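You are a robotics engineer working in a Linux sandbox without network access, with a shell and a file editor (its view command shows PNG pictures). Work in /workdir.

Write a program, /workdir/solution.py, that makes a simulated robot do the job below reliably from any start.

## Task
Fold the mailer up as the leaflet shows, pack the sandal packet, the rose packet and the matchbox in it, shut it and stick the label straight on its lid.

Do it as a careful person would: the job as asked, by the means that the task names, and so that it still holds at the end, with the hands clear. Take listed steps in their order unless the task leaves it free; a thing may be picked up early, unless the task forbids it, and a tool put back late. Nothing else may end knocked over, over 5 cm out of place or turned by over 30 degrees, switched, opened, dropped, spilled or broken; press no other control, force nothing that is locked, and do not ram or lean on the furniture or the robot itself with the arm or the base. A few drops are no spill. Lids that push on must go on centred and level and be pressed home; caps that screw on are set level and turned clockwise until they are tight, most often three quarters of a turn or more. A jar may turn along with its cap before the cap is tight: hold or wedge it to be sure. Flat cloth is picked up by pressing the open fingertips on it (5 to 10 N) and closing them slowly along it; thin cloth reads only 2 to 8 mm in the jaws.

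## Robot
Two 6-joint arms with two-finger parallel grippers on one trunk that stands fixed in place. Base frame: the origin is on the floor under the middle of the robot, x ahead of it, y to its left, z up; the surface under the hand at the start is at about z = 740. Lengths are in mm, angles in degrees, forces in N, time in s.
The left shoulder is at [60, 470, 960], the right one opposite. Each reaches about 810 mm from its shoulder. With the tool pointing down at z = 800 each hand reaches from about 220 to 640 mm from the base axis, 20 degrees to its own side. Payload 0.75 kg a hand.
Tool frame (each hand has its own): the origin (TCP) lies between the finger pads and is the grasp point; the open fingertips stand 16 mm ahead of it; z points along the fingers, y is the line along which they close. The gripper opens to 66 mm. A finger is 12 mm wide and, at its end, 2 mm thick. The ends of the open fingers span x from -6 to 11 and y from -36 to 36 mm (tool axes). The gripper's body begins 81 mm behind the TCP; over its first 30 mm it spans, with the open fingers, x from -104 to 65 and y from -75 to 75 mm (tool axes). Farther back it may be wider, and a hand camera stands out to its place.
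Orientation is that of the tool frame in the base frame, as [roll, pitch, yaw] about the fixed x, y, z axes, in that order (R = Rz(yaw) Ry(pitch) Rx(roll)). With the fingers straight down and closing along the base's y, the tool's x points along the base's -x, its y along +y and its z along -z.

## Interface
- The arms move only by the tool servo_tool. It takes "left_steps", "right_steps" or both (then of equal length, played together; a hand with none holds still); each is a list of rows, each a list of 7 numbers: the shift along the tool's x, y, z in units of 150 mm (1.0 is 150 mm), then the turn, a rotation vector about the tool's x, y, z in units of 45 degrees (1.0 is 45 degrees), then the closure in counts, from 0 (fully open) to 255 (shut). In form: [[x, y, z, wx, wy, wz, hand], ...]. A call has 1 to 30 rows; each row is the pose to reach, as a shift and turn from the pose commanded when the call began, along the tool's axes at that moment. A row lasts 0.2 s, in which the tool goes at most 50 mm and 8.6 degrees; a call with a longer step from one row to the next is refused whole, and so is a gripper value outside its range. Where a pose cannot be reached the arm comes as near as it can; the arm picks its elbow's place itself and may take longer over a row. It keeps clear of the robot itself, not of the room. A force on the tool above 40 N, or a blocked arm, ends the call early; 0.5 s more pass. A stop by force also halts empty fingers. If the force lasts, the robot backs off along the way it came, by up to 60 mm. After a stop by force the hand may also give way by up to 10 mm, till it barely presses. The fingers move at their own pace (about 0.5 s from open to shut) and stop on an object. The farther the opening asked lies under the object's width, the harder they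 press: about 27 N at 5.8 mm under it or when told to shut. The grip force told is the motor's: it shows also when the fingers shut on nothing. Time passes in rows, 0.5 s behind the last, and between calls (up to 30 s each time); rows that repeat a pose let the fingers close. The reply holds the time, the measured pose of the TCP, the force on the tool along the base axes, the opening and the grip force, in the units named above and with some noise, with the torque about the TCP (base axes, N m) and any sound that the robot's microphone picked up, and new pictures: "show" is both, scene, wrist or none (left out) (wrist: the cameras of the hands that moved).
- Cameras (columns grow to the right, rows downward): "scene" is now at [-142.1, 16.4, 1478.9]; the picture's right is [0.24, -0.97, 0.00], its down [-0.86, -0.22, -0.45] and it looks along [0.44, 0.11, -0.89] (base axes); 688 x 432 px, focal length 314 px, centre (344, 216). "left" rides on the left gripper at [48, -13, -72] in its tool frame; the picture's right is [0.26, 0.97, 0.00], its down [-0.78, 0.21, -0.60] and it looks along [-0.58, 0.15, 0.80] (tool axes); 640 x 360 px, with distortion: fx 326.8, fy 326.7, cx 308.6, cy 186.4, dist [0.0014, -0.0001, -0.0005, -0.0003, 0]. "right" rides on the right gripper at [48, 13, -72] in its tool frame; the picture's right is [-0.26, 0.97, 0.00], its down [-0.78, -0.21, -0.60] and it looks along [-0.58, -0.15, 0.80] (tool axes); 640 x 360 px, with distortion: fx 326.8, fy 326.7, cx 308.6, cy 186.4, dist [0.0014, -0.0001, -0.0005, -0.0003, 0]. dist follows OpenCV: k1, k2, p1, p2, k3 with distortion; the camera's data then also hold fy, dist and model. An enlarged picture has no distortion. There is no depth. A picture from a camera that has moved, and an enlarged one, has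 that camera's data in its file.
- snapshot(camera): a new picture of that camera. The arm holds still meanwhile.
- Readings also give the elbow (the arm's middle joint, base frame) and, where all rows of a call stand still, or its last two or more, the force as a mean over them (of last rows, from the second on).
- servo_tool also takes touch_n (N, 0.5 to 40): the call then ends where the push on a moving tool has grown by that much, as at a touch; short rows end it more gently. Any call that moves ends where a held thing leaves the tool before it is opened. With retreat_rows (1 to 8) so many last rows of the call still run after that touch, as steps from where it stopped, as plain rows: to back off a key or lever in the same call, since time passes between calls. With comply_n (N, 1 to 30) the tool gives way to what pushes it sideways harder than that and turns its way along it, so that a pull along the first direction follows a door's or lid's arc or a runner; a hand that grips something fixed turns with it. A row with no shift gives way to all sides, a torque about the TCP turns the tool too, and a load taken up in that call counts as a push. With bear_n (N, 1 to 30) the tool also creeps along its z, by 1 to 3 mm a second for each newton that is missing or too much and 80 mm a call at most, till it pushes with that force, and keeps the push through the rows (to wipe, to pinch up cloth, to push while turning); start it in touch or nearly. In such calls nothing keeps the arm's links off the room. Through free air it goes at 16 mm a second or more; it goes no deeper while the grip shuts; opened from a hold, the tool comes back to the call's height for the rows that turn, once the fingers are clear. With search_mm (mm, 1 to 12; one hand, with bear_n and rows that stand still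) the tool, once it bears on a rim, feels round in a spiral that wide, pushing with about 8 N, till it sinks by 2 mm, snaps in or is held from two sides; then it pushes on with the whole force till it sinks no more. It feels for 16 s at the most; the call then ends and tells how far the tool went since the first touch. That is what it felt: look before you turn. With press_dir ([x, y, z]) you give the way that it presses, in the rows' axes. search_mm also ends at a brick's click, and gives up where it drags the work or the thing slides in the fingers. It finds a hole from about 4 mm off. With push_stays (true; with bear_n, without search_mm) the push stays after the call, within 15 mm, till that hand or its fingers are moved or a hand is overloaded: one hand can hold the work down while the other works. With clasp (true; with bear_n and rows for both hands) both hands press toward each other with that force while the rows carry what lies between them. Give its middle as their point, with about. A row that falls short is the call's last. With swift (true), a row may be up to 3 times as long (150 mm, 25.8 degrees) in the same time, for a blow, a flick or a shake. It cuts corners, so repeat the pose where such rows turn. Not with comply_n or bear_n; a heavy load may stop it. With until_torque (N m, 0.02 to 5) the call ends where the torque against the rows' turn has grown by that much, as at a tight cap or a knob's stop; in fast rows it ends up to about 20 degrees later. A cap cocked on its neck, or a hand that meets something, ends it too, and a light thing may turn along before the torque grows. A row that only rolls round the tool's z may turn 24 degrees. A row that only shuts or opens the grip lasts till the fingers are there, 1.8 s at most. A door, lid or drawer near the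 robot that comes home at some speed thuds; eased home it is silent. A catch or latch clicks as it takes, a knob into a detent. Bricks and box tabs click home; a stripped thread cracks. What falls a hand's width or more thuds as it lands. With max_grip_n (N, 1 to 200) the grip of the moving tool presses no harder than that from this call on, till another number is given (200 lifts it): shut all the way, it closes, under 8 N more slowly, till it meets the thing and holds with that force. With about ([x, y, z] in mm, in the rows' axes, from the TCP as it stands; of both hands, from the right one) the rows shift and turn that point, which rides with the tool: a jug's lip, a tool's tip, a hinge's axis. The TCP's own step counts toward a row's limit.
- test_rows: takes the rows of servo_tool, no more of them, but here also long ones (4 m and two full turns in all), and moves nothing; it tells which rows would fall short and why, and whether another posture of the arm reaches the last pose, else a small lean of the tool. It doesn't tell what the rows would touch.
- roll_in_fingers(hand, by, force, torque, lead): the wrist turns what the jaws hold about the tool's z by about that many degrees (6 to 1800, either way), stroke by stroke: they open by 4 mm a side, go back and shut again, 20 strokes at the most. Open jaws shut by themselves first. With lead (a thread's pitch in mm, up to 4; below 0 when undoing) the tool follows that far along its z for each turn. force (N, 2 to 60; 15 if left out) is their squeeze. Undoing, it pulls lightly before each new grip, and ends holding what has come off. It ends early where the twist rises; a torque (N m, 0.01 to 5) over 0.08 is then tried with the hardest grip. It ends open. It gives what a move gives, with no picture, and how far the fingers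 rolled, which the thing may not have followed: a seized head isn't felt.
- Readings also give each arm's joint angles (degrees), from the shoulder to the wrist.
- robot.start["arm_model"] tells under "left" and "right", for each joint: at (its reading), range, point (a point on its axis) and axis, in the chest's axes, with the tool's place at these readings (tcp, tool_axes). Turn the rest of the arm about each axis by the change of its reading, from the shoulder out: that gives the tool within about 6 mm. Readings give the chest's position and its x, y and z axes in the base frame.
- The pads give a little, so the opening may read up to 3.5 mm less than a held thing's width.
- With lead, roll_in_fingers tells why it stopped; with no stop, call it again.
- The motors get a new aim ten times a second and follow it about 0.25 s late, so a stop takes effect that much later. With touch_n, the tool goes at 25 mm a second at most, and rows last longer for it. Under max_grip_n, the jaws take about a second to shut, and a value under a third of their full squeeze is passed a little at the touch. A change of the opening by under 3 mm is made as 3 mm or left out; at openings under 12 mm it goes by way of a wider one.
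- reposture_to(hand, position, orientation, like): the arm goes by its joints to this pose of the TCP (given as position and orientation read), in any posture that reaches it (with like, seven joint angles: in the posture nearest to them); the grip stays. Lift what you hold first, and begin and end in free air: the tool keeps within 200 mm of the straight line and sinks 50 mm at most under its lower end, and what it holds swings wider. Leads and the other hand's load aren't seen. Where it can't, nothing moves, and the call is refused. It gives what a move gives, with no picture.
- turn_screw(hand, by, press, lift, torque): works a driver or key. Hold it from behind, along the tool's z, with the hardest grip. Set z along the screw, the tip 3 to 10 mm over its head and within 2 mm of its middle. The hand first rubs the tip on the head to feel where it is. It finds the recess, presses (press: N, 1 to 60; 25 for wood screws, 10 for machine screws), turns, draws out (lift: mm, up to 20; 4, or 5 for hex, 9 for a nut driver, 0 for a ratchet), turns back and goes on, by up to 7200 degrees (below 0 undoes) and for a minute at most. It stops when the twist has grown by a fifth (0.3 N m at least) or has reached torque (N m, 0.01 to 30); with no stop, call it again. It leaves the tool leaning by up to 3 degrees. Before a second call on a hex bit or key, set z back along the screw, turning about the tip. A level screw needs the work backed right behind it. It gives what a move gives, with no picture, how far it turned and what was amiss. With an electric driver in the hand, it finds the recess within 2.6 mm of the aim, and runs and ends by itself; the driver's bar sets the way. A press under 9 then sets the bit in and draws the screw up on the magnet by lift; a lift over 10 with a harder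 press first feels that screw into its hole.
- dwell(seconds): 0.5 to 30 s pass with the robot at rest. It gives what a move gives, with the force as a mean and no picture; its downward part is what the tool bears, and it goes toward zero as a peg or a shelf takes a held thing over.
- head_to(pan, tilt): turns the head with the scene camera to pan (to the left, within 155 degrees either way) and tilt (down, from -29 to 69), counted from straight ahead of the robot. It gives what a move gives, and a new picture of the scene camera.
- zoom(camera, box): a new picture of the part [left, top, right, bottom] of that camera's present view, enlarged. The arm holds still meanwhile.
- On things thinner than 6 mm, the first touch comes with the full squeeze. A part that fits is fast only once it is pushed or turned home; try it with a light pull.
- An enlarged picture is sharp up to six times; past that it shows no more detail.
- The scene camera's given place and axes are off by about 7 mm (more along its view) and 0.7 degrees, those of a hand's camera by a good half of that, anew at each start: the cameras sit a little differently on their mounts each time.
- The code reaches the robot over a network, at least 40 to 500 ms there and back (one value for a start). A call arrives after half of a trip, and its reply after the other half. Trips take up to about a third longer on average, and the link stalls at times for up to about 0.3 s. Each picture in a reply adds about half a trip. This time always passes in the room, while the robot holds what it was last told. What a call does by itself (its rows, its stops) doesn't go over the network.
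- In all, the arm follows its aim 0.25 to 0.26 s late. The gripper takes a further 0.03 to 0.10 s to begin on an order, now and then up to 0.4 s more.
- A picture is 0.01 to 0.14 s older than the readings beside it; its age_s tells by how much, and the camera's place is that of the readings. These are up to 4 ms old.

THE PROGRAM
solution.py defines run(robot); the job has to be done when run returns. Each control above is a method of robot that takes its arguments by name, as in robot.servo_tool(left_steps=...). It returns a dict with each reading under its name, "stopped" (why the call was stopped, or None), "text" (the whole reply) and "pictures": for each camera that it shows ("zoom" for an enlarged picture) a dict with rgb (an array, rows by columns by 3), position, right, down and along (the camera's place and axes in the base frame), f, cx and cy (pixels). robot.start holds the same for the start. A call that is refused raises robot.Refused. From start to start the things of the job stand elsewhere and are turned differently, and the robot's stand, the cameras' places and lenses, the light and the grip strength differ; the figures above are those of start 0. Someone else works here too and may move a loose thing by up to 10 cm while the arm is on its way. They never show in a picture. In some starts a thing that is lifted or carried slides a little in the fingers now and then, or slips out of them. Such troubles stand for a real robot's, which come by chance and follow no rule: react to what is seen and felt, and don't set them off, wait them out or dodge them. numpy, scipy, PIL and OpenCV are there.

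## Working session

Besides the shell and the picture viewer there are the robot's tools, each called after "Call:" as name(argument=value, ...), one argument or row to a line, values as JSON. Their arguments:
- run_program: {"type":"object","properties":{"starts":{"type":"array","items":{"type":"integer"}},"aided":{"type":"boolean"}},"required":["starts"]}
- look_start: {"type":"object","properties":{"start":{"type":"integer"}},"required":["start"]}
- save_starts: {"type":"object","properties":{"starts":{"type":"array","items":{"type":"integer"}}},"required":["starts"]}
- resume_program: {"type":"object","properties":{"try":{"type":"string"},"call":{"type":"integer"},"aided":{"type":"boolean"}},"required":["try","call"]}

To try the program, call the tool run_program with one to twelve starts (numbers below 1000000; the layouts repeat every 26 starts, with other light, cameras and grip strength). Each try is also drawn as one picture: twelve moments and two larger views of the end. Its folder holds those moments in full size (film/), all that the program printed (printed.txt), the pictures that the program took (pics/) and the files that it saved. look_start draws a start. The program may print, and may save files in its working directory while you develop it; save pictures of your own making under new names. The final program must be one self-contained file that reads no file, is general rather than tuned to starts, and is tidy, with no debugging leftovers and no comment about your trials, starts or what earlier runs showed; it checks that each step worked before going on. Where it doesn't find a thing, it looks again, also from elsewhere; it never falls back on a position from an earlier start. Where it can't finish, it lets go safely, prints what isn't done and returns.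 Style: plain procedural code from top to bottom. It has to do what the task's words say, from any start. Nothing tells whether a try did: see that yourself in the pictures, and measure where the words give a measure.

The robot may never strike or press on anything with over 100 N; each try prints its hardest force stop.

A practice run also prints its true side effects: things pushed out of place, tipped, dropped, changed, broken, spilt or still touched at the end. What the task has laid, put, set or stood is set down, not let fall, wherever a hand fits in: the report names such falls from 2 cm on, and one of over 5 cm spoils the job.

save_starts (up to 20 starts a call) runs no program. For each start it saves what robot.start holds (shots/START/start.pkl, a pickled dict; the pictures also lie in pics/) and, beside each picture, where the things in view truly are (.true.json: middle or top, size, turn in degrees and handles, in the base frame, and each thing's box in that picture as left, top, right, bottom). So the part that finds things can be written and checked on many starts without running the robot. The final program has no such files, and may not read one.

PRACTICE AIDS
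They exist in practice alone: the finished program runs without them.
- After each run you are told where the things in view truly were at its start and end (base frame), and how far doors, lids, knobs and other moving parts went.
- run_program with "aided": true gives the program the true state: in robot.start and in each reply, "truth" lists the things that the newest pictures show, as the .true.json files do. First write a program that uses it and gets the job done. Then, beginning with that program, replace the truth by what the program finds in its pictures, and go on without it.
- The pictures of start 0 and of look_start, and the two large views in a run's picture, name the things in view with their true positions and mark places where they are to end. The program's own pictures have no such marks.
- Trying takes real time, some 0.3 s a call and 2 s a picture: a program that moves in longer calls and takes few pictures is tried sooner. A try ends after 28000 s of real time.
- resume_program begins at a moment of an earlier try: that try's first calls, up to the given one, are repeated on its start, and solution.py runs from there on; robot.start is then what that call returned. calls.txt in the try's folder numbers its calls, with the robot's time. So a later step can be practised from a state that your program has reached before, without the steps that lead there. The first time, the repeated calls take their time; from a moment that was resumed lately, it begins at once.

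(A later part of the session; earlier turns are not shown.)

```bash
cd /workdir && cat src/40_pack.py src/45_room.py
```

```text
# ---------------------------------------------------------------- the goods

BERTHS = {"sandal packet": -36, "rose packet": 36, "matchbox": 0}
GENTLE = 9
ALL_HOLDS = sorted(((flip, lean, sideways) for flip in (0, 1) for lean in range(-40, 41, 5) for sideways in (0, -8, 8, -14, 14)),
                   key=lambda hold: abs(hold[1]) + 3 * abs(hold[2]))
PACKING_HOLDS = [(flip, lean, 0) for lean in (15, 20, 25, 10) for flip in (0, 1)]


def good_grasp(pose, hold, height=0.0):
    """TCP pose that holds a good across its width. hold is (half turns, lean along it, lean across it)."""
    flip, lean, sideways = hold
    R = rz(pose[2] + 180 * flip) @ ry(sideways) @ rx(lean) @ tool_axes(-UP, vec(1, 0, 0))
    return tip_at(place(pose, (0, 0, height + 8 + 10 * abs(sin(sideways)))), R)


def can_hold(name, pose, hold, things):
    return (all(reachable("right", *good_grasp(pose, hold, z)) for z in (0, 60))
            and room_for("right", joints_for("right", *good_grasp(pose, hold)), GOODS[name][0] + 14, things) > 2)


def holds_for(name, pose, holds):
    things = obstacles(name)
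    return (hold for hold in holds if can_hold(name, pose, hold, things))


def pick(name, hold):
    """Lift a good, if the hand's camera still shows it in its place. Tells whether it is in the hand."""
    pose, (width, _, height) = S["goods"][name], GOODS[name]
    swing("right", good_grasp(pose, hold, 60), width + 16, max_grip_n=200)
    move("right", [good_grasp(pose, hold, height + 4)], step=12, rest=2, show="wrist")
    seen = find_thing(hand_view("right"), name, CARD / 2, pose, 0.45)
    note("  hover", name, S["share"], None if seen is None else seen - pose)
    if seen is not None and np.linalg.norm(seen - pose) < 9:
        move("right", [good_grasp(pose, hold)], step=8, rest=2)
        move("right", [good_grasp(pose, hold)], opening=0, rest=6, max_grip_n=GENTLE)
        note(name, state("right"), S["reply"]["right_grasp_force"])
        S["carrying"] = name
        move("right", [good_grasp(pose, hold, 6), good_grasp(pose, hold, 30)], step=10)
    return still_holds(name)


def still_holds(name):
    if abs(opening_of("right") - GOODS[name][0]) > 6 or S["reply"]["right_grasp_force"] < 2:
        S["carrying"] = None
    return S["carrying"] == name


def set_down(name, pose, hold, opening, aside=0.0):
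    """Lower the held good till it stands, open, and lift the hand."""
    move("right", [good_grasp(pose, hold, 12)], step=10)
    move("right", [good_grasp(pose, hold, 1), (*good_grasp(pose, hold, 0), -UP)], step=4, rest=2)
    note(name, state("right"))
    S["carrying"], S["goods"][name] = None, pose
    move("right", [shifted(good_grasp(pose, hold, 1), aside)], opening=opening, rest=2, max_grip_n=200)
    move("right", [shifted(good_grasp(pose, hold, z), aside) for z in (20, 64)], step=12)


def find_goods(names):
    park(*HANDS)
    for name in names:
        S["goods"][name] = find_on_table(name, S["goods"].get(name))


def berth(x, y=4):
    return vec(*at(x, y, 0)[:2], S["box"][2])


def spread_packets():
    """Part the two packets with the backs of the fingers, to make room between them."""
    hold = (0, 15, 0)
    swing("right", good_grasp(berth(0), hold, 64), 10, rest=1, max_grip_n=200)
    move("right", [good_grasp(berth(0), hold, CARD)], step=10, rest=1)
    play({"right": [(S["aim"]["right"], counts(o), np.zeros(3)) for o in (20, 26, 32, 38, 42, 42, 42, 34, 34)]})
    move("right", [good_grasp(berth(0), hold, 64)], step=12)


def is_packed(name):
    """Whether the good's colour shows inside the tray."""
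    inside = place(S["box"], [(x, y, GOODS[name][2]) for x in range(-76, 77, 3) for y in range(-46, 47, 3)])
    cam = scene_view(inside)
    area = np.nansum(sample(likeness(cam["rgb"], name), project(cam, inside))) * 9
    note("  packed?", name, area / GOODS[name][0] / GOODS[name][1], goods_in_box())
    return area > 0.45 * GOODS[name][0] * GOODS[name][1]


def pack(name):
    """Carry a good over the tray's right side into its berth."""
    find_goods([name])
    hold = next(holds_for(name, S["goods"][name], PACKING_HOLDS), None)
    if hold is None:
        put_aside(name)
    elif pick(name, hold):
        inside, goal = (0, *hold[1:]), berth(BERTHS[name])
        swing("right", good_grasp(berth(150, -10), inside, 60))
        if still_holds(name):
            move("right", [good_grasp(goal, inside, 60)], step=25, rest=1)
        if still_holds(name):
            set_down(name, goal, inside, GOODS[name][0] + 5, way(-np.sign(BERTHS[name]) * 1.5, 0, 0))
    look()
    if is_packed(name):
        S["packed"].append(name)
        del S["goods"][name]


# ---------------------------------------------------------------- setting out the work

# Balls (x, y, z, radius) that the hands sweep on either side of the blank while they fold it.
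HAND_ROOM = [(223, -81, 84, 14), (258, -38, 88, 22), (237, -32, 60, 20), (223, -29, 40, 14), (206, -25, 14, 9),
             (223, 40, 83, 14), (150, -80, 30, 18), (150, 82, 30, 18), (150, 30, 30, 18), (163, 184, 63, 22)]


def work_room(pose, things):
    """How far the things keep from the blank at that pose and from the hands that fold it."""
    balls = np.array([(s * x, y, z, r) for s in (1, -1) for x, y, z, r in HAND_ROOM] + [(x, y, 0, 0) for x, y, _ in FLAT])
    return (things.query(place(pose, balls[:, :3]), distance_upper_bound=80)[0] - balls[:, 3]).min()


def choose_work_pose():
    """A pose for the mailer in which both arms reach all of it, clear of the clutter."""
    things, best = cKDTree(S["clutter"]), vec(352, -12, -90)
    poses = [vec(x, y, yaw) for x in (349, 352, 358) for y in range(-44, 37, 4) for yaw in (-93, -90, -87)]
    return max(poses, key=lambda pose: min(15, work_room(pose, things)) - np.linalg.norm((pose - best) * (2, 1, 4)) / 20)


def poses_along(route):
    return np.vstack([np.linspace(a, b, 2 + int(np.linalg.norm((b - a) * (1, 1, 4)) / 12)) for a, b in zip(route, route[1:])])


def plan_route():
    """Poses through which the flat blank can slide to its work pose without touching the clutter or the robot."""
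    start, goal = S["box"], S["work"]
    things = cKDTree(np.vstack([S["clutter"], [(170, y, TABLE) for y in range(-300, 300, 8)]]))
    turns = sorted((goal[:2] + (x, y) for x in range(-30, 46, 15) for y in range(-75, 46, 15)), key=lambda p: np.linalg.norm(p - goal[:2]))
    routes = [[start, goal]] + [[start, vec(*p, start[2]), vec(*p, goal[2]), goal] for p in turns]

    def spare(route):
        gaps = np.array([things.query(place(pose, RIM_POINTS), distance_upper_bound=30)[0].min() for pose in poses_along(route)])
        steps = np.arange(len(gaps))
        return min(0, (gaps - np.minimum(14, np.minimum(gaps[0] + steps, gaps[-1] + steps[::-1]) - 4)).min())

    return routes[0] if spare(routes[0]) == 0 else max(routes, key=spare)


def gap(things, name, pose):
    return min(30, things.query(block_points(pose, GOODS[name]), distance_upper_bound=30)[0].min())


def free_of_work(name, pose, margin):
    """Whether a good at that pose is out of the way of the blank's route and of the hands that fold it."""
    return bool(S["locked"]) or (gap(S["swept"], name, pose) > margin
                                 and work_room(S["work"], cKDTree(block_points(pose, GOODS[name]))) > margin)


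def free_spots(name):
    """Poses on the table where a good is out of the way and can be picked up again, the roomy ones first."""
    things, corner = obstacles(name), vec(600, -290)
    poses = [vec(x, y, yaw) for x in range(280, 626, 15) for y in range(-380, -90, 15) for yaw in (0, -30, -60, -90, 30)]
    poses.sort(key=lambda pose: np.linalg.norm(pose[:2] - corner) + abs(pose[2] + 60) / 4)
    for margin, holds in ((20, PACKING_HOLDS), (13, PACKING_HOLDS), (12, PACKING_HOLDS if S["locked"] else ALL_HOLDS[:30])):
        for pose in poses:
            if (gap(things, name, pose) > margin and free_of_work(name, pose, margin)
                    and any(can_hold(name, pose, hold, things) for hold in holds)):
                yield pose


def pressing_axes(hand, points):
    """Axes for a closed hand that presses at all these points, as upright as the arm's reach allows; or None."""
    inward = unit((shoulder(hand) - points[0]) * (1, 1, 0))
    for lean in np.arange(0.15, 0.95, 0.05):
        R = tool_axes(-UP - inward * lean, np.cross(UP, inward) * (1 if lean < 0.45 else -1))
        if all(reachable(hand, *tip_at(p + UP * z, R)) for p in points for z in (0, 60)):
            return R
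    return None


def slide(tracks, force):
    """Press with closed fingertips and take them along tracks of points, one track for each hand."""
    axes = {hand: pressing_axes(hand, track) for hand, track in tracks.items()}
    if any(R is None for R in axes.values()):
        raise Failed("a thing lies out of reach")
    stops = {hand: [tip_at(p + UP * corner_drop(axes[hand]), axes[hand]) for p in track] for hand, track in tracks.items()}
    for hand in tracks:
        swing(hand, shifted(stops[hand][0], UP * 55), 0, max_grip_n=200)
    play({hand: rows_through(hand, [shifted(stops[hand][0], UP * 8)], rest=2) for hand in tracks})
    play({hand: rows_through(hand, [stops[hand][0], (*stops[hand][0], -UP * force)], 4, rest=1) for hand in tracks})
    play({hand: [(joints_for(hand, *b), SHUT, (unit(b[0] - a[0] + 1e-6) * 0.4 - UP) * force) for a, b in zip(path, path[1:])]
          for hand, path in stops.items()})
    play({hand: [(S["aim"][hand], SHUT, S["push"][hand])] * 2 + rows_through(hand, [path[-1], shifted(path[-1], UP * 8)], 4)
          for hand, path in stops.items()})
    play({hand: rows_through(hand, [shifted(path[-1], UP * 55)]) for hand, path in stops.items()})


def draw_out(name):
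    """Slide a good that cannot be picked up where it lies to where it can. Tells whether there was a way."""
    pose, things, mailer = S["goods"][name], obstacles(name, mailer=False), cKDTree(mailer_points())
    everything, top = obstacles(name), (0, 0, GOODS[name][2])
    for length, bearing in itertools.product((30, 50, 75, 100, 130), range(-240, -59, 15)):
        poses = np.linspace(pose, pose + vec(cos(bearing), sin(bearing), 0) * length, 3 + length // 8)
        if (all(gap(tree, name, p) >= min(8, gap(tree, name, pose) - 2) for tree in (things, mailer) for p in poses)
                and all(any(can_hold(name, p, hold, everything) for hold in ALL_HOLDS[::3]) for p in poses[-2:])):
            note("draw out", name, pose, poses[-1])
            slide({"right": [place(p, top) for p in poses]}, 4)
            S["goods"][name] = poses[-1]
            return True
    return False


def put_aside(name):
    """Move a good to a free spot, or at least to where it can be picked up. Tells whether there was a way."""
    things = obstacles(name)
    holds = list(itertools.islice(holds_for(name, S["goods"][name], ALL_HOLDS), 10))
    moves = ((spot + (0, 0, half), hold) for spot in free_spots(name) for hold in holds for half in (0, 180)
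             if can_hold(name, spot + (0, 0, half), hold, things))
    spot, hold = next(moves, (None, None)) if holds else (None, None)
    note("aside", name, S["goods"][name], hold, spot)
    if hold is None and not draw_out(name):
        return False
    if hold is not None and np.linalg.norm((spot - S["goods"][name])[:2]) < 20 and name not in goods_in_the_way() and not S["locked"]:
        return False
    if hold is not None and pick(name, hold):
        swing("right", good_grasp(spot, hold, 32))
        if still_holds(name):
            set_down(name, spot, hold, GOODS[name][0] + 10)
    find_goods([name])
    return True


def goods_in_the_way():
    return [name for name, pose in S["goods"].items() if not free_of_work(name, pose, 8)]


def clear_the_way():
    """Move one good that is in the way; if none of them can be moved yet, one of the others."""
    names = sorted(S["goods"], key=lambda name: (name not in goods_in_the_way(), S["goods"][name][0] < 480, S["goods"][name][1]))
    if not any(put_aside(name) for name in names):
        raise Failed("the goods that lie in the way cannot be moved")


def slide_blank(goal):
    """Slide the flat blank to a pose with both hands. In a turn, it trails them a little."""
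    start = S["box"]
    poses = np.linspace(start, goal + (0, 0, np.clip(goal[2] - start[2], -3.5, 3.5)),
                        4 + int(np.linalg.norm((goal - start) * (1, 1, 1.5)) / 8))
    half = (start + goal) / 2
    middle = np.clip(rz(half[2]).T @ (vec(345, 0, 0) - half * (1, 1, 0)), (-60, -20, 0), (60, 30, 0))
    slide({hand: [place(pose, middle + rz(half[2]).T @ vec(0, 70 * SIDE[hand], CARD)) for pose in poses] for hand in HANDS}, 9)
    S["box"] = goal
    look()
    note("slid", start, goal, S["box"] - goal)


def off_work_pose():
    return np.linalg.norm((S["box"] - S["work"]) * (1, 1, 3))


def set_out():
    """Clear the goods off the blank and out of its way, and slide it to where both hands can work on it."""
    S["work"] = choose_work_pose()
    for _ in range(5):
        route = plan_route()
        note("route", *route, work_room(S["work"], cKDTree(S["clutter"])))
        S["swept"] = cKDTree(np.vstack([place(pose, FLAT) for pose in poses_along(route)]))
        until(lambda: not goods_in_the_way(), clear_the_way, "the goods could not be cleared away", 8)
        if off_work_pose() < 12:
            return
        for a, b in zip(route, route[1:]):
            parts = 1 + int(abs(b[2] - a[2]) / 40)
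            for pose in np.linspace(a, b, parts + 1)[1:]:
                if np.linalg.norm((pose - S["box"]) * (1, 1, 3)) > 8:
                    slide_blank(pose)
        find_goods(GOODS)
    raise Failed("the blank could not be brought to the work pose")
```

```bash
cd /workdir && cat src/50_shut.py src/60_label.py src/70_job.py dev/e31.py dev/harness.py dev/common.py dev/build.py
```

```text
# ---------------------------------------------------------------- the lid

HELD_LID = -7
LID_TOP = 49.0


def on_lid(x, along, lid=HELD_LID):
    """A point in the lid's plane, so far from its hinge, in the mailer's axes."""
    return folded("lid", {**S["angles"], "lid": lid}, (x, 99 + along, CARD / 2))


def hold_lid(hand):
    """Pinch the upright lid from above and press the tray to the table by it."""
    s = -SIDE[hand]
    R = leaning((0.65 * s, 0, 1), (0, 1, 0), (s, 0, 0))
    pose = tip_at(at(*on_lid(20 * s, 84, S["angles"]["lid"] - 2)), R)
    swing(hand, shifted(pose, -R[:, 2] * 90), 34, max_grip_n=200)
    move(hand, [pose], step=12, rest=2)
    move(hand, [pose], opening=0, rest=3)
    pose = tip_at(at(*on_lid(20 * s, 84)), turn(way(1, 0, 0) * HELD_LID) @ R)
    move(hand, [pose, (*pose, way(*unit(on_lid(0, 0) - on_lid(0, 50))) * 10)], step=4, rest=1)


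def withdraw(hand, opening, distance):
    release(hand, opening, -aim_of(hand)[1][:, 2] * distance)


def crease_wing(hand):
    """Sweep a wing of the held lid in with the closed fingertips, far past square."""
    s, name = -SIDE[hand], hand + " wing"
    last = 152 if S["angles"][name] < 60 else 152 + 1.6 * (90 - S["angles"][name])

    def pose(wing, off=0.0, up=0.0):
        spot = folded(name, {**S["angles"], "lid": HELD_LID, name: wing}, (s * 106, 171, -4 - off))
        R = leaning((s * 0.5, -0.4 * np.clip((wing - 60) / 80, 0, 1), 1), (0, 1, 0), (-s, 0, 0))
        return tip_at(at(*spot) + UP * up, R)

    hold_lid(other(hand))
    swing(hand, shifted(pose(0, 22), way(s * 50, 0, 30)), 0, max_grip_n=200)
    move(hand, [pose(0, 22), pose(0, 5)], step=10)
    move(hand, [(*pose(w), way(-s * sin(w), -cos(w), 0) * 1.4) for w in np.linspace(0, min(last, 166), 11)], step=6, rest=1)
    peek(hand)
    wait(8)
    move(hand, [pose(w) for w in (130, 110, 90)] + [pose(75, 10), pose(75, 60, 30)], step=12)
    before, S["angles"][name] = S["angles"][name], 90
    park(hand)
    withdraw(other(hand), 30, 90)
    park(other(hand))
    S["angles"][name] = before
    look({name: (90, 15), "lid": (S["angles"]["lid"], 4)})


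def turn_tuck():
    """Take the tuck flap by its faces and turn it forward about its crease, leaning on the lid meanwhile."""
    def pose(tuck, lid):
        a, b = folded("tuck", {**S["angles"], "lid": lid, "tuck": tuck}, [(30, 212, CARD / 2), (30, 222, CARD / 2)])
        return tip_at(at(*a), leaning(b - a + (2, 0, 0), np.cross(b - a, (1, 0, 0)), (-1, 0, 0)))

    first, lid = S["angles"]["tuck"], S["angles"]["lid"]
    start = pose(first, lid)
    swing("right", shifted(start, -start[1][:, 2] * 50), 36, max_grip_n=200)
    move("right", [start], step=10, rest=2)
    move("right", [start], opening=0, rest=3)
    move("right", [(*start, -UP * 7)], step=4)
    move("right", [(*pose(tuck, max(HELD_LID, lid - 2 - (tuck - first) / 4)), way(0, -0.1, -1) * 7)
                   for tuck in np.linspace(first, 100, 11)[1:]], step=8, rest=1)
    S["angles"].update(lid=HELD_LID, tuck=100)
    peek("right")


def corner_row(lid, tuck, lean, sideways, reach, push, wider=0.0):
    """A row in which the left fingertips pinch lid and tuck flap from outside, the front one so far from their crease."""
    creases = {**S["angles"], "lid": lid, "tuck": tuck}
    front = folded("tuck", creases, (-15, 198 + reach, 0))
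    normal, closing, back = vec(0, cos(lid), sin(lid)), vec(0, cos(lean), sin(lean)), vec(0, -sin(lean), cos(lean))
    opening = (folded("lid", creases, (-15, 150, 0)) - front) @ normal / (closing @ normal)
    R = leaning(back - vec(tan(sideways), 0, 0), closing, (1, 0, 0))
    tips = at(*(front + closing * (opening - wider) / 2 + back * 5 * abs(sin(sideways))))
    return joints_for("left", *tip_at(tips, R)), counts(opening + wider), way(0, *push)


def take_corner():
    """Take the tuck flap over with the left hand: one finger behind the lid, the other rolling the flap down."""
    def row(tuck, push=0.0):
        return corner_row(HELD_LID, tuck, -15, 37, 33, (0, -push))

    start = forward("left", row(100)[0] + S["offset"]["left"])
    swing("left", shifted(start, way(-40, 0, 65)), 44, max_grip_n=200)
    move("left", [shifted(start, UP * 14), shifted(start, UP * 3)], step=8)
    play({"left": [row(100)] * 2 + [row(103, 1)] * 2})
    peek("left")
    withdraw("right", 14, 55)
    play({"left": [row(tuck, 1.5) for tuck in np.linspace(106, 125, 7)]})
    peek("left")
    S["angles"]["tuck"] = 125
    move("right", [shifted(aim_of("right"), way(130, 0, 70))], step=30)
    park("right")


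def lower_lid():
    """Lower the lid with its tuck flap pinched in, till the flap is well inside the front wall, and let the flap go."""
    def row(lid):
        lean, sideways, reach = (np.interp(lid, (HELD_LID, 25, 73), ends) for ends in ((-15, 10, 40), (37, 15, -5), (33, 32, 25)))
        return corner_row(lid, 125, lean, sideways, reach, vec(sin(lid), -cos(lid)) * 1.5 - vec(cos(lid), sin(lid)) * 0.6)

    def pose(lid, lean, opening):
        R = leaning((0.1, -tan(lean), 1), (0, cos(lean), sin(lean)), (1, 0, 0))
        return tip_at(at(*folded("lid", {**S["angles"], "lid": lid}, (-15, 198 - 24, 0))), R, way(0, 1, 0), opening)

    play({"left": [row(lid) for lid in np.linspace(HELD_LID, 73, 30)]})
    peek("left")
    play({"left": [(joints_for("left", *pose(73, lean, o)), counts(o), -UP * 0.6)
                   for lean, o in ((37, 30), (32, 33), (27, 37), (22, 42), (17, 48), (12, 52), (8, 52))]})
    peek("left")
    move("left", [(*pose(lid, lean, 52), -UP * 1.5) for lid, lean in np.linspace((76, 4), (88, -8), 5)], step=5, rest=1)
    peek("left")
    let_go("left")


def press_lid():
    R = leaning((-0.3, 0, 1), (1, 0, 0), (0, 1, 0))

    def pose(lid):
        return tip_at(at(*on_lid(0, 86, lid)) + UP * (CARD / 2 + corner_drop(R)), R)

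    start = min(S["angles"]["lid"], 88)
    swing("left", shifted(pose(start), UP * 40), 0, max_grip_n=200)
    move("left", [pose(start - 6)], rest=1)
    move("left", [(*pose(lid), -UP * 1.5) for lid in np.linspace(start, 90, 4)] + [(*pose(91), -UP * 8)], step=3, rest=2)
    peek("left")
    wait(3)
    let_go("left")
    look({"lid": (91, 5), "tuck": (88, 3)})


def shut_lid():
    turn_tuck()
    take_corner()
    lower_lid()
    S["angles"].update(lid=85, tuck=95)
    park("left")
    S["angles"].update(lid=30, tuck=75)
    look({"lid": (86, 15), "tuck": (92, 10)})


# ---------------------------------------------------------------- the label

LABEL_SPOT = (20, 1.5, 0)


def slide_shut_box():
    """Slide the shut mailer away from the robot, to make room for the hand that brings the label."""
    start = tip_at(at(0, -15, LID_TOP + 1.5), leaning((0, -0.3, 1), (1, 0, 0), (0, 1, 0)))
    change = vec(418 - S["box"][0], np.clip(S["box"][1], -15, 15) - S["box"][1], 0)
    swing("left", shifted(start, UP * 60), 64, max_grip_n=200)
    move("left", [shifted(start, UP * 10)], rest=1)
    move("left", [start, (*start, -UP * 7)], step=4, rest=1)
    move("left", [(*shifted(start, change * t), unit(change) * 2.8 - UP * 7) for t in (0.2, 1)], step=8, rest=2)
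    let_go("left")
    S["box"] = S["box"] + change
    look({"lid": (angle("lid"), 3)})


def label_grasp(pose, hold, height, back=0.0):
    """TCP pose that holds the label's free end by its faces. hold is (half turns, pitch, turn about the upright)."""
    flip, pitch, yaw = hold
    R = rz(pose[2] + yaw) @ tool_axes(vec(0, cos(pitch), -sin(pitch)), UP) @ rz(180 * flip)
    return tip_at(place(pose, (0, -30 - back, height)), R)


def label_spot():
    return vec(*at(*LABEL_SPOT)[:2], S["box"][2])


def choose_label_hold():
    """The flattest and straightest hold with which the left hand gets at the label and can lay it on the lid."""
    def fits(pose, hold, places):
        poses = [label_grasp(pose, hold, *where) for where in places]
        return all(reachable("left", *p) and room_for("left", joints_for("left", *p), 20, nothing) > 3 for p in poses)

    nothing = cKDTree([(0, 0, 0)])
    holds = itertools.product((1, 0), range(35, 66, 5), range(-30, 31, 5))
    for flip, pitch, yaw in sorted(holds, key=lambda hold: hold[1] + 1.5 * abs(hold[2])):
        if (fits(S["label"], (flip, pitch, yaw), ((FEEDER_TOP, 0), (FEEDER_TOP, 22), (FEEDER_TOP + 40, 30), (160, 10)))
                and fits(label_spot(), (flip, 35, yaw), ((LID_TOP + 6, 0), (LID_TOP + 6, 28), (LID_TOP + 86, -17)))):
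            return flip, pitch, yaw
    raise Failed("the label lies out of reach")


def take_label(hold):
    """Pinch the end of the label that juts out of the feeder and peel it off. Tells whether it still lay there."""
    pose = S["label"]
    swing("left", label_grasp(pose, hold, FEEDER_TOP + 40, 30), 30, rest=2, max_grip_n=200, show="wrist")
    seen = find_thing(hand_view("left"), "label", FEEDER_TOP, pose, 0.4)
    note("  hover label", hold, S["share"], None if seen is None else seen - pose)
    if seen is None or np.linalg.norm((seen - pose)[:2]) > 10:
        return False
    move("left", [label_grasp(pose, hold, FEEDER_TOP, 22), label_grasp(pose, hold, FEEDER_TOP)], step=8, rest=2)
    move("left", [label_grasp(pose, hold, FEEDER_TOP)], opening=0, rest=4)
    peek("left")
    move("left", [label_grasp(pose, hold, height, back) for height, back in ((85, 2), (100, 2), (120, 5), (160, 10))], step=4, rest=2)
    S["carrying"] = "label"
    return True


def lay_label(hold):
    """Set the label's far end on the lid and lower the rest; pin it with the other hand while the fingers slide off it."""
    def pose(slope, lift=0.0):
        return label_grasp(label_spot(), hold, LID_TOP + 70 * sin(slope) + lift, 70 * (cos(slope) - 1))

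    swing("left", pose(41, 40))
    move("left", [pose(41, 8)], step=8, rest=2)
    label_shot()
    S["carrying"] = None
    move("left", [pose(slope) for slope in (41, 20, 5)], step=3, rest=2)
    peek("left")
    presser = leaning((0.75, 0.15, 1), (0, 1, 0), (1, 0, 0))
    press("right", LABEL_SPOT[0], 14, presser, 24, 9, LID_TOP)
    R = pose(5)[1]
    ajar = shifted(pose(5), R[:, 1] * np.sign(R[2, 1]) * 4)
    move("left", [ajar], opening=10, rest=3)
    move("left", [shifted(ajar, way(0, -28, 0))], step=3, rest=1)
    move("left", [shifted(ajar, way(0, -28, 60))])
    park("left")
    let_go("right")


def rub_label():
    """Press the label on all over."""
    R = leaning((0.5, 0, 1), (0, 1, 0), (1, 0, 0))
    spots = [tip_at(at(LABEL_SPOT[0] + x, LABEL_SPOT[1] + y, LID_TOP + corner_drop(R)), R) for x in (0, -20, 20) for y in (-16, 16)]
    swing("right", shifted(spots[0], UP * 40), 32)
    for spot in spots:
        move("right", [shifted(spot, UP * 8), spot, (*spot, -UP * 8), (*spot, -UP * 8), spot, shifted(spot, UP * 8)], step=6)
    let_go("right")


def stick_label():
    park(*HANDS)
    S["label"] = find_on_table("label", S["label"])
    flip, pitch, yaw = choose_label_hold()
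    if take_label((flip, pitch, yaw)):
        lay_label((flip, 35, yaw))
        rub_label()
        look({"lid": (angle("lid"), 3)})
        cam = scene_view(block_corners(label_spot(), (100, 120, 0), LID_TOP))
        S["stuck"] = find_thing(cam, "label", LID_TOP, label_spot())
        note("stuck", S["share"], None if S["stuck"] is None else rz(-S["box"][2]) @ (S["stuck"] - label_spot()), truth().get("label"))


# ---------------------------------------------------------------- the job

def until(done, step, trouble, tries=3):
    """Repeat a step till what is seen and heard bears it out."""
    for _ in range(tries):
        if not done():
            step()
    if not done():
        raise Failed(trouble)


def angle(name):
    return S["angles"][name]


def survey_table():
    calibrate()
    look()
    S["label"] = find_on_table("label")
    find_goods(GOODS)
    find_clutter()
    checkpoint("seen")


def fold_walls():
    set_out()
    checkpoint("set")
    until(lambda: angle("front") > 13, pry_front_wall, "the front wall could not be lifted", 6)
    checkpoint("pried")
    until(lambda: angle("front") > 62 and angle("back") > 50, crease_walls, "the front and back walls do not stand")
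    checkpoint("walls")
    for hand in HANDS:
        until(lambda: not open_ears(hand), lambda: fold_ears(hand), f"the {hand} ears are not folded in")
        checkpoint("ears")


def raise_sides():
    for hand in HANDS:
        until(lambda: angle(hand + " inner") > 6, lambda: pry_side(hand), f"the {hand} side could not be lifted", 5)
        until(lambda: angle(hand + " outer") > 35, lambda: raise_side(hand), f"the {hand} side does not stand")
        checkpoint("side up")


def lock_sides():
    for hand in HANDS[::-1]:
        until(lambda: hand in S["locked"], lambda: lock_side(hand), f"the {hand} side is not locked", 2)
        checkpoint("locked")


def pack_goods():
    until(lambda: np.linalg.norm((S["box"] - TRAY) * (1, 1, 2)) < 14, shift_tray, "the tray could not be drawn into reach")
    for name in GOODS:
        if name == "matchbox":
            spread_packets()
        until(lambda: name in S["packed"], lambda: pack(name), f"the {name} is not packed", 6)
    checkpoint("packed")


def shut_mailer():
    for hand in HANDS:
        until(lambda: angle(hand + " wing") > 84, lambda: crease_wing(hand), f"the lid's {hand} wing is not folded")
    checkpoint("wings")
    until(lambda: angle("lid") > 70, shut_lid, "the lid is not down", 1)
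    press_lid()
    checkpoint("shut")


def label_mailer():
    until(lambda: S["box"][0] > 403, slide_shut_box, "the shut mailer could not be slid")
    checkpoint("slid")
    until(lambda: S["stuck"] is not None, stick_label, "the label is not on the lid")
    checkpoint("labelled")
def experiment():
    S.setdefault('stuck',None)
    stages=[survey_table, fold_walls, raise_sides, lock_sides, pack_goods, shut_mailer, label_mailer]
    try:
        for k in range(S.get('next',0),len(stages)):
            S['next']=k; stages[k](); S['next']=k+1; checkpoint('after '+stages[k].__name__)
        print('DONE')
    finally:
        close('end',zs=(0,180)); S['robot'].head_to(pan=150,tilt=0)


# ================= dev harness
import pickle, os, copy, time, traceback
np.set_printoptions(precision=1, suppress=True, linewidth=200)
LOG = []
def note(*a):
    with open('notes.txt', 'a') as f:
        print('[%d]' % S.get('calls', 0), *[round(float(x), 2) if isinstance(x, (float, np.floating)) else x for x in a], file=f)
SHORT = {'front wall':'F','back wall':'B','left front ear':'eLF','right front ear':'eRF','left back ear':'eLB','right back ear':'eRB','left outer wall':'oL','right outer wall':'oR','left wall top':'tL','right wall top':'tR','left inner wall':'iL','right inner wall':'iR','lid':'lid','tuck flap':'tuck','left lid wing':'wL','right lid wing':'wR'}
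def truth(r=None):
    r = r or S.get('last') or S['reply']
    return {t['name']: t for t in r.get('truth', [])}
def angles(r=None):
    T = truth(r); m = T.get('mailer')
    return (('%s y%d t%d ' % ([int(x) for x in m['centre']], m['yaw'], m['tilt'])) if m else '') + ' '.join('%s=%d' % (v, round(T['mailer ' + k]['now'])) for k, v in SHORT.items() if 'mailer ' + k in T)
class Spy:
    def __init__(s, robot): s.r = robot; s.start = robot.start; s.Refused = robot.Refused
    def __getattr__(s, name):
        f = getattr(s.r, name)
        def g(**k):
            try: r = f(**k)
            finally: S['calls'] = S.get('calls', 0) + 1
            S['last'] = r
            LOG.append(dict(n=S['calls'], name=name, args=k, stage=S.get('stage'), reply={a: b for a, b in r.items() if a != 'pictures'}, command=copy.deepcopy(S.get('command')), aim=copy.deepcopy(S.get('aim')), **{a: copy.deepcopy(S.get(a)) for a in ('push','grip','heading','box')}))
            if name == 'servo_tool':
                why = r['stopped'] or next((v for a, v in r.items() if 'out of reach' in a), None)
                if why and 'touch' not in why[:90]: note('  !!', why[:200])
                for a in r:
                    if 'sound' in a or 'heard' in a: note('  sound', a, r[a])
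            return r
        return g
def checkpoint(name):
    S['stage'] = name
    note('== checkpoint', name, angles())
    pickle.dump({k: v for k, v in S.items() if k not in ('robot', 'last')}, open('ck_%d.pkl' % S['calls'], 'wb'))
def state(hand, pt=None):
    p, R = pose_of(hand); a, _ = aim_of(hand)
    tip = p + R @ (TIP if pt is None else pt); b = S['box']
    return '%s tip %s lag %s F %s o%.1f' % (hand[0], rz(b[2]).T @ (tip - place(b, (0, 0, 0))), rz(b[2]).T @ (a - p), rz(b[2]).T @ vec(*S['reply'][hand + '_wrist_force']), S['reply'][hand + '_opening'])
def shot(tag='', wide=1.0):
    c = zoom_on(place(S['box'], [(x * wide, y * wide, z) for x in (-150, 150) for y in (-100, 130) for z in (0, 110)]))
    note('shot', tag, angles())
    return c
def run(robot):
    spy = Spy(robot)
    try:
        if RESUME:
            S.update(pickle.load(open(RESUME, 'rb'))); S['robot'] = spy; S['reply'] = robot.start if 'left_position' in robot.start else S['reply']
        else:
            begin(spy); S['calls'] = 0
        experiment()
    except Failed as e:
        note('FAILED', e); print('FAILED', e)
    except Exception:
        note(traceback.format_exc()); print(traceback.format_exc()[-600:])
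    finally:
        pickle.dump(dict(log=LOG, S={k: v for k, v in S.items() if k not in ('robot', 'last')}), open('log.pkl', 'wb'))
LONG={'front':'front wall','back':'back wall','tuck':'tuck flap','lid':'lid',**{h+' '+a:h+' '+b for h in HANDS for a,b in (('front ear','front ear'),('back ear','back ear'),('outer','outer wall'),('top','wall top'),('inner','inner wall'),('wing','lid wing'))}}
def ang(name):
    t=truth().get('mailer '+LONG[name]); return t['now'] if t else np.nan
def close(tag,xs=(-190,190),ys=(-110,150),zs=(0,120)):
    c=zoom_on([at(x,y,z) for x in xs for y in ys for z in zs]); note(tag,angles()); return c
def true_box():
    T=truth(); m=T['mailer']; x0=vec(m['centre'][0],m['centre'][1],m['yaw']); P=[(vec(0,0,0),vec(*m['centre']))]; A=[]
    for n,loc,ax in (('front wall',(0,-50.9,0),(-1,0,0)),('back wall',(0,50.9,0),(1,0,0)),('left outer wall',(-85.7,0,0),(0,1,0)),('right outer wall',(85.7,0,0),(0,-1,0))):
        t=T.get('mailer '+n)
        if t: P.append((vec(*loc),vec(*t['pivot']))); A.append((vec(*ax),vec(*t['axis'])))
    return least_squares(lambda x:np.concatenate([(place(x,a)-b)[:2] for a,b in P]+[(rz(x[2])@a-b)[:2]*100 for a,b in A]+[[x[2]-x0[2]]]),x0).x
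def follow_truth():
    if 'mailer' not in truth(): note('no truth'); return
    S.setdefault('bias',S['box']-true_box()); S['box']=true_box()+S['bias']
    S.setdefault('angles',{}).update({n:ang(n) for n in LONG if ang(n)==ang(n)})
def mf(p): return rz(S['box'][2]).T@(p-at(0,0,0))
def true_good(n):
    t=truth().get(n); 
    if not t: return None
    return vec(t['centre'][0],t['centre'][1],t['yaw'])+vec(*S['bias'][:2],0)
def goods_in_box():
    T=truth(); return {n[:4]:(mf(vec(*T[n]['centre']))+rz(S['box'][2]).T@vec(*S['bias'][:2],0)).round().tolist()+[round(wrap(T[n]['yaw']-S['box'][2],180)),T[n]['tilt']] for n in GOODS if n in T}
def label_shot(r=75):
    p=tip_of('left')+vec(30,0,-20); c=zoom_on([p+vec(x,y,0) for x in (-r,r) for y in (-r,r)]); t=truth().get('label'); note('label',t and (t['centre'],t['yaw'],t['tilt'],t['size'])); return c
def angles_now(): return angles()
def abbr(n): return ''.join(w[0] for w in n.split()) if ' ' in n else n
def seen_against_truth(doubts):
    T=truth(); o='%s '%S['box']
    if 'mailer' in T:
        S.setdefault('bias',S['box']-true_box()); e=S['box']-true_box()-S['bias']; e[2]=wrap(e[2])
        if abs(e).max()>1: o+='ERR%s '%e
        if T['mailer']['tilt']: o+='TILT%d '%T['mailer']['tilt']
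    return o+' '.join('%s=%d%s'%(abbr(n),round(S['angles'][n]),'' if abs(ang(n)-S['angles'][n])<2 else '?' if ang(n)!=ang(n) else '(%d)'%ang(n)) for n in doubts if doubts[n]>2 or abs(ang(n)-S['angles'][n])>3)
def thing_against_truth(n,pose):
    t=truth().get(n)
    if pose is None or not t: return pose
    e=pose-vec(*t['centre'][:2],t['yaw']); e[2]=wrap(e[2],180); return '%s err %s'%(pose,e)
DEBUG=False
def peek(hand):
    note(' ',inspect.stack()[1].function,state(hand))
    if DEBUG: close('   ',zs=(0,180))
import inspect
import sys,glob,os
# build.py exp.py [run call]
src=''.join(open(f).read() for f in sorted(glob.glob('/workdir/src/*.py')))
res=None
if len(sys.argv)>2:
    res=f'/workdir/runs/{sys.argv[2]}/ck_{sys.argv[3]}.pkl'; assert os.path.exists(res),res
open('/workdir/solution.py','w').write(src+open('/workdir/dev/harness.py').read()+open('/workdir/dev/common.py').read()+f'\nRESUME={res!r}\n'+open(sys.argv[1]).read())
compile(open('/workdir/solution.py').read(),'s','exec')
```

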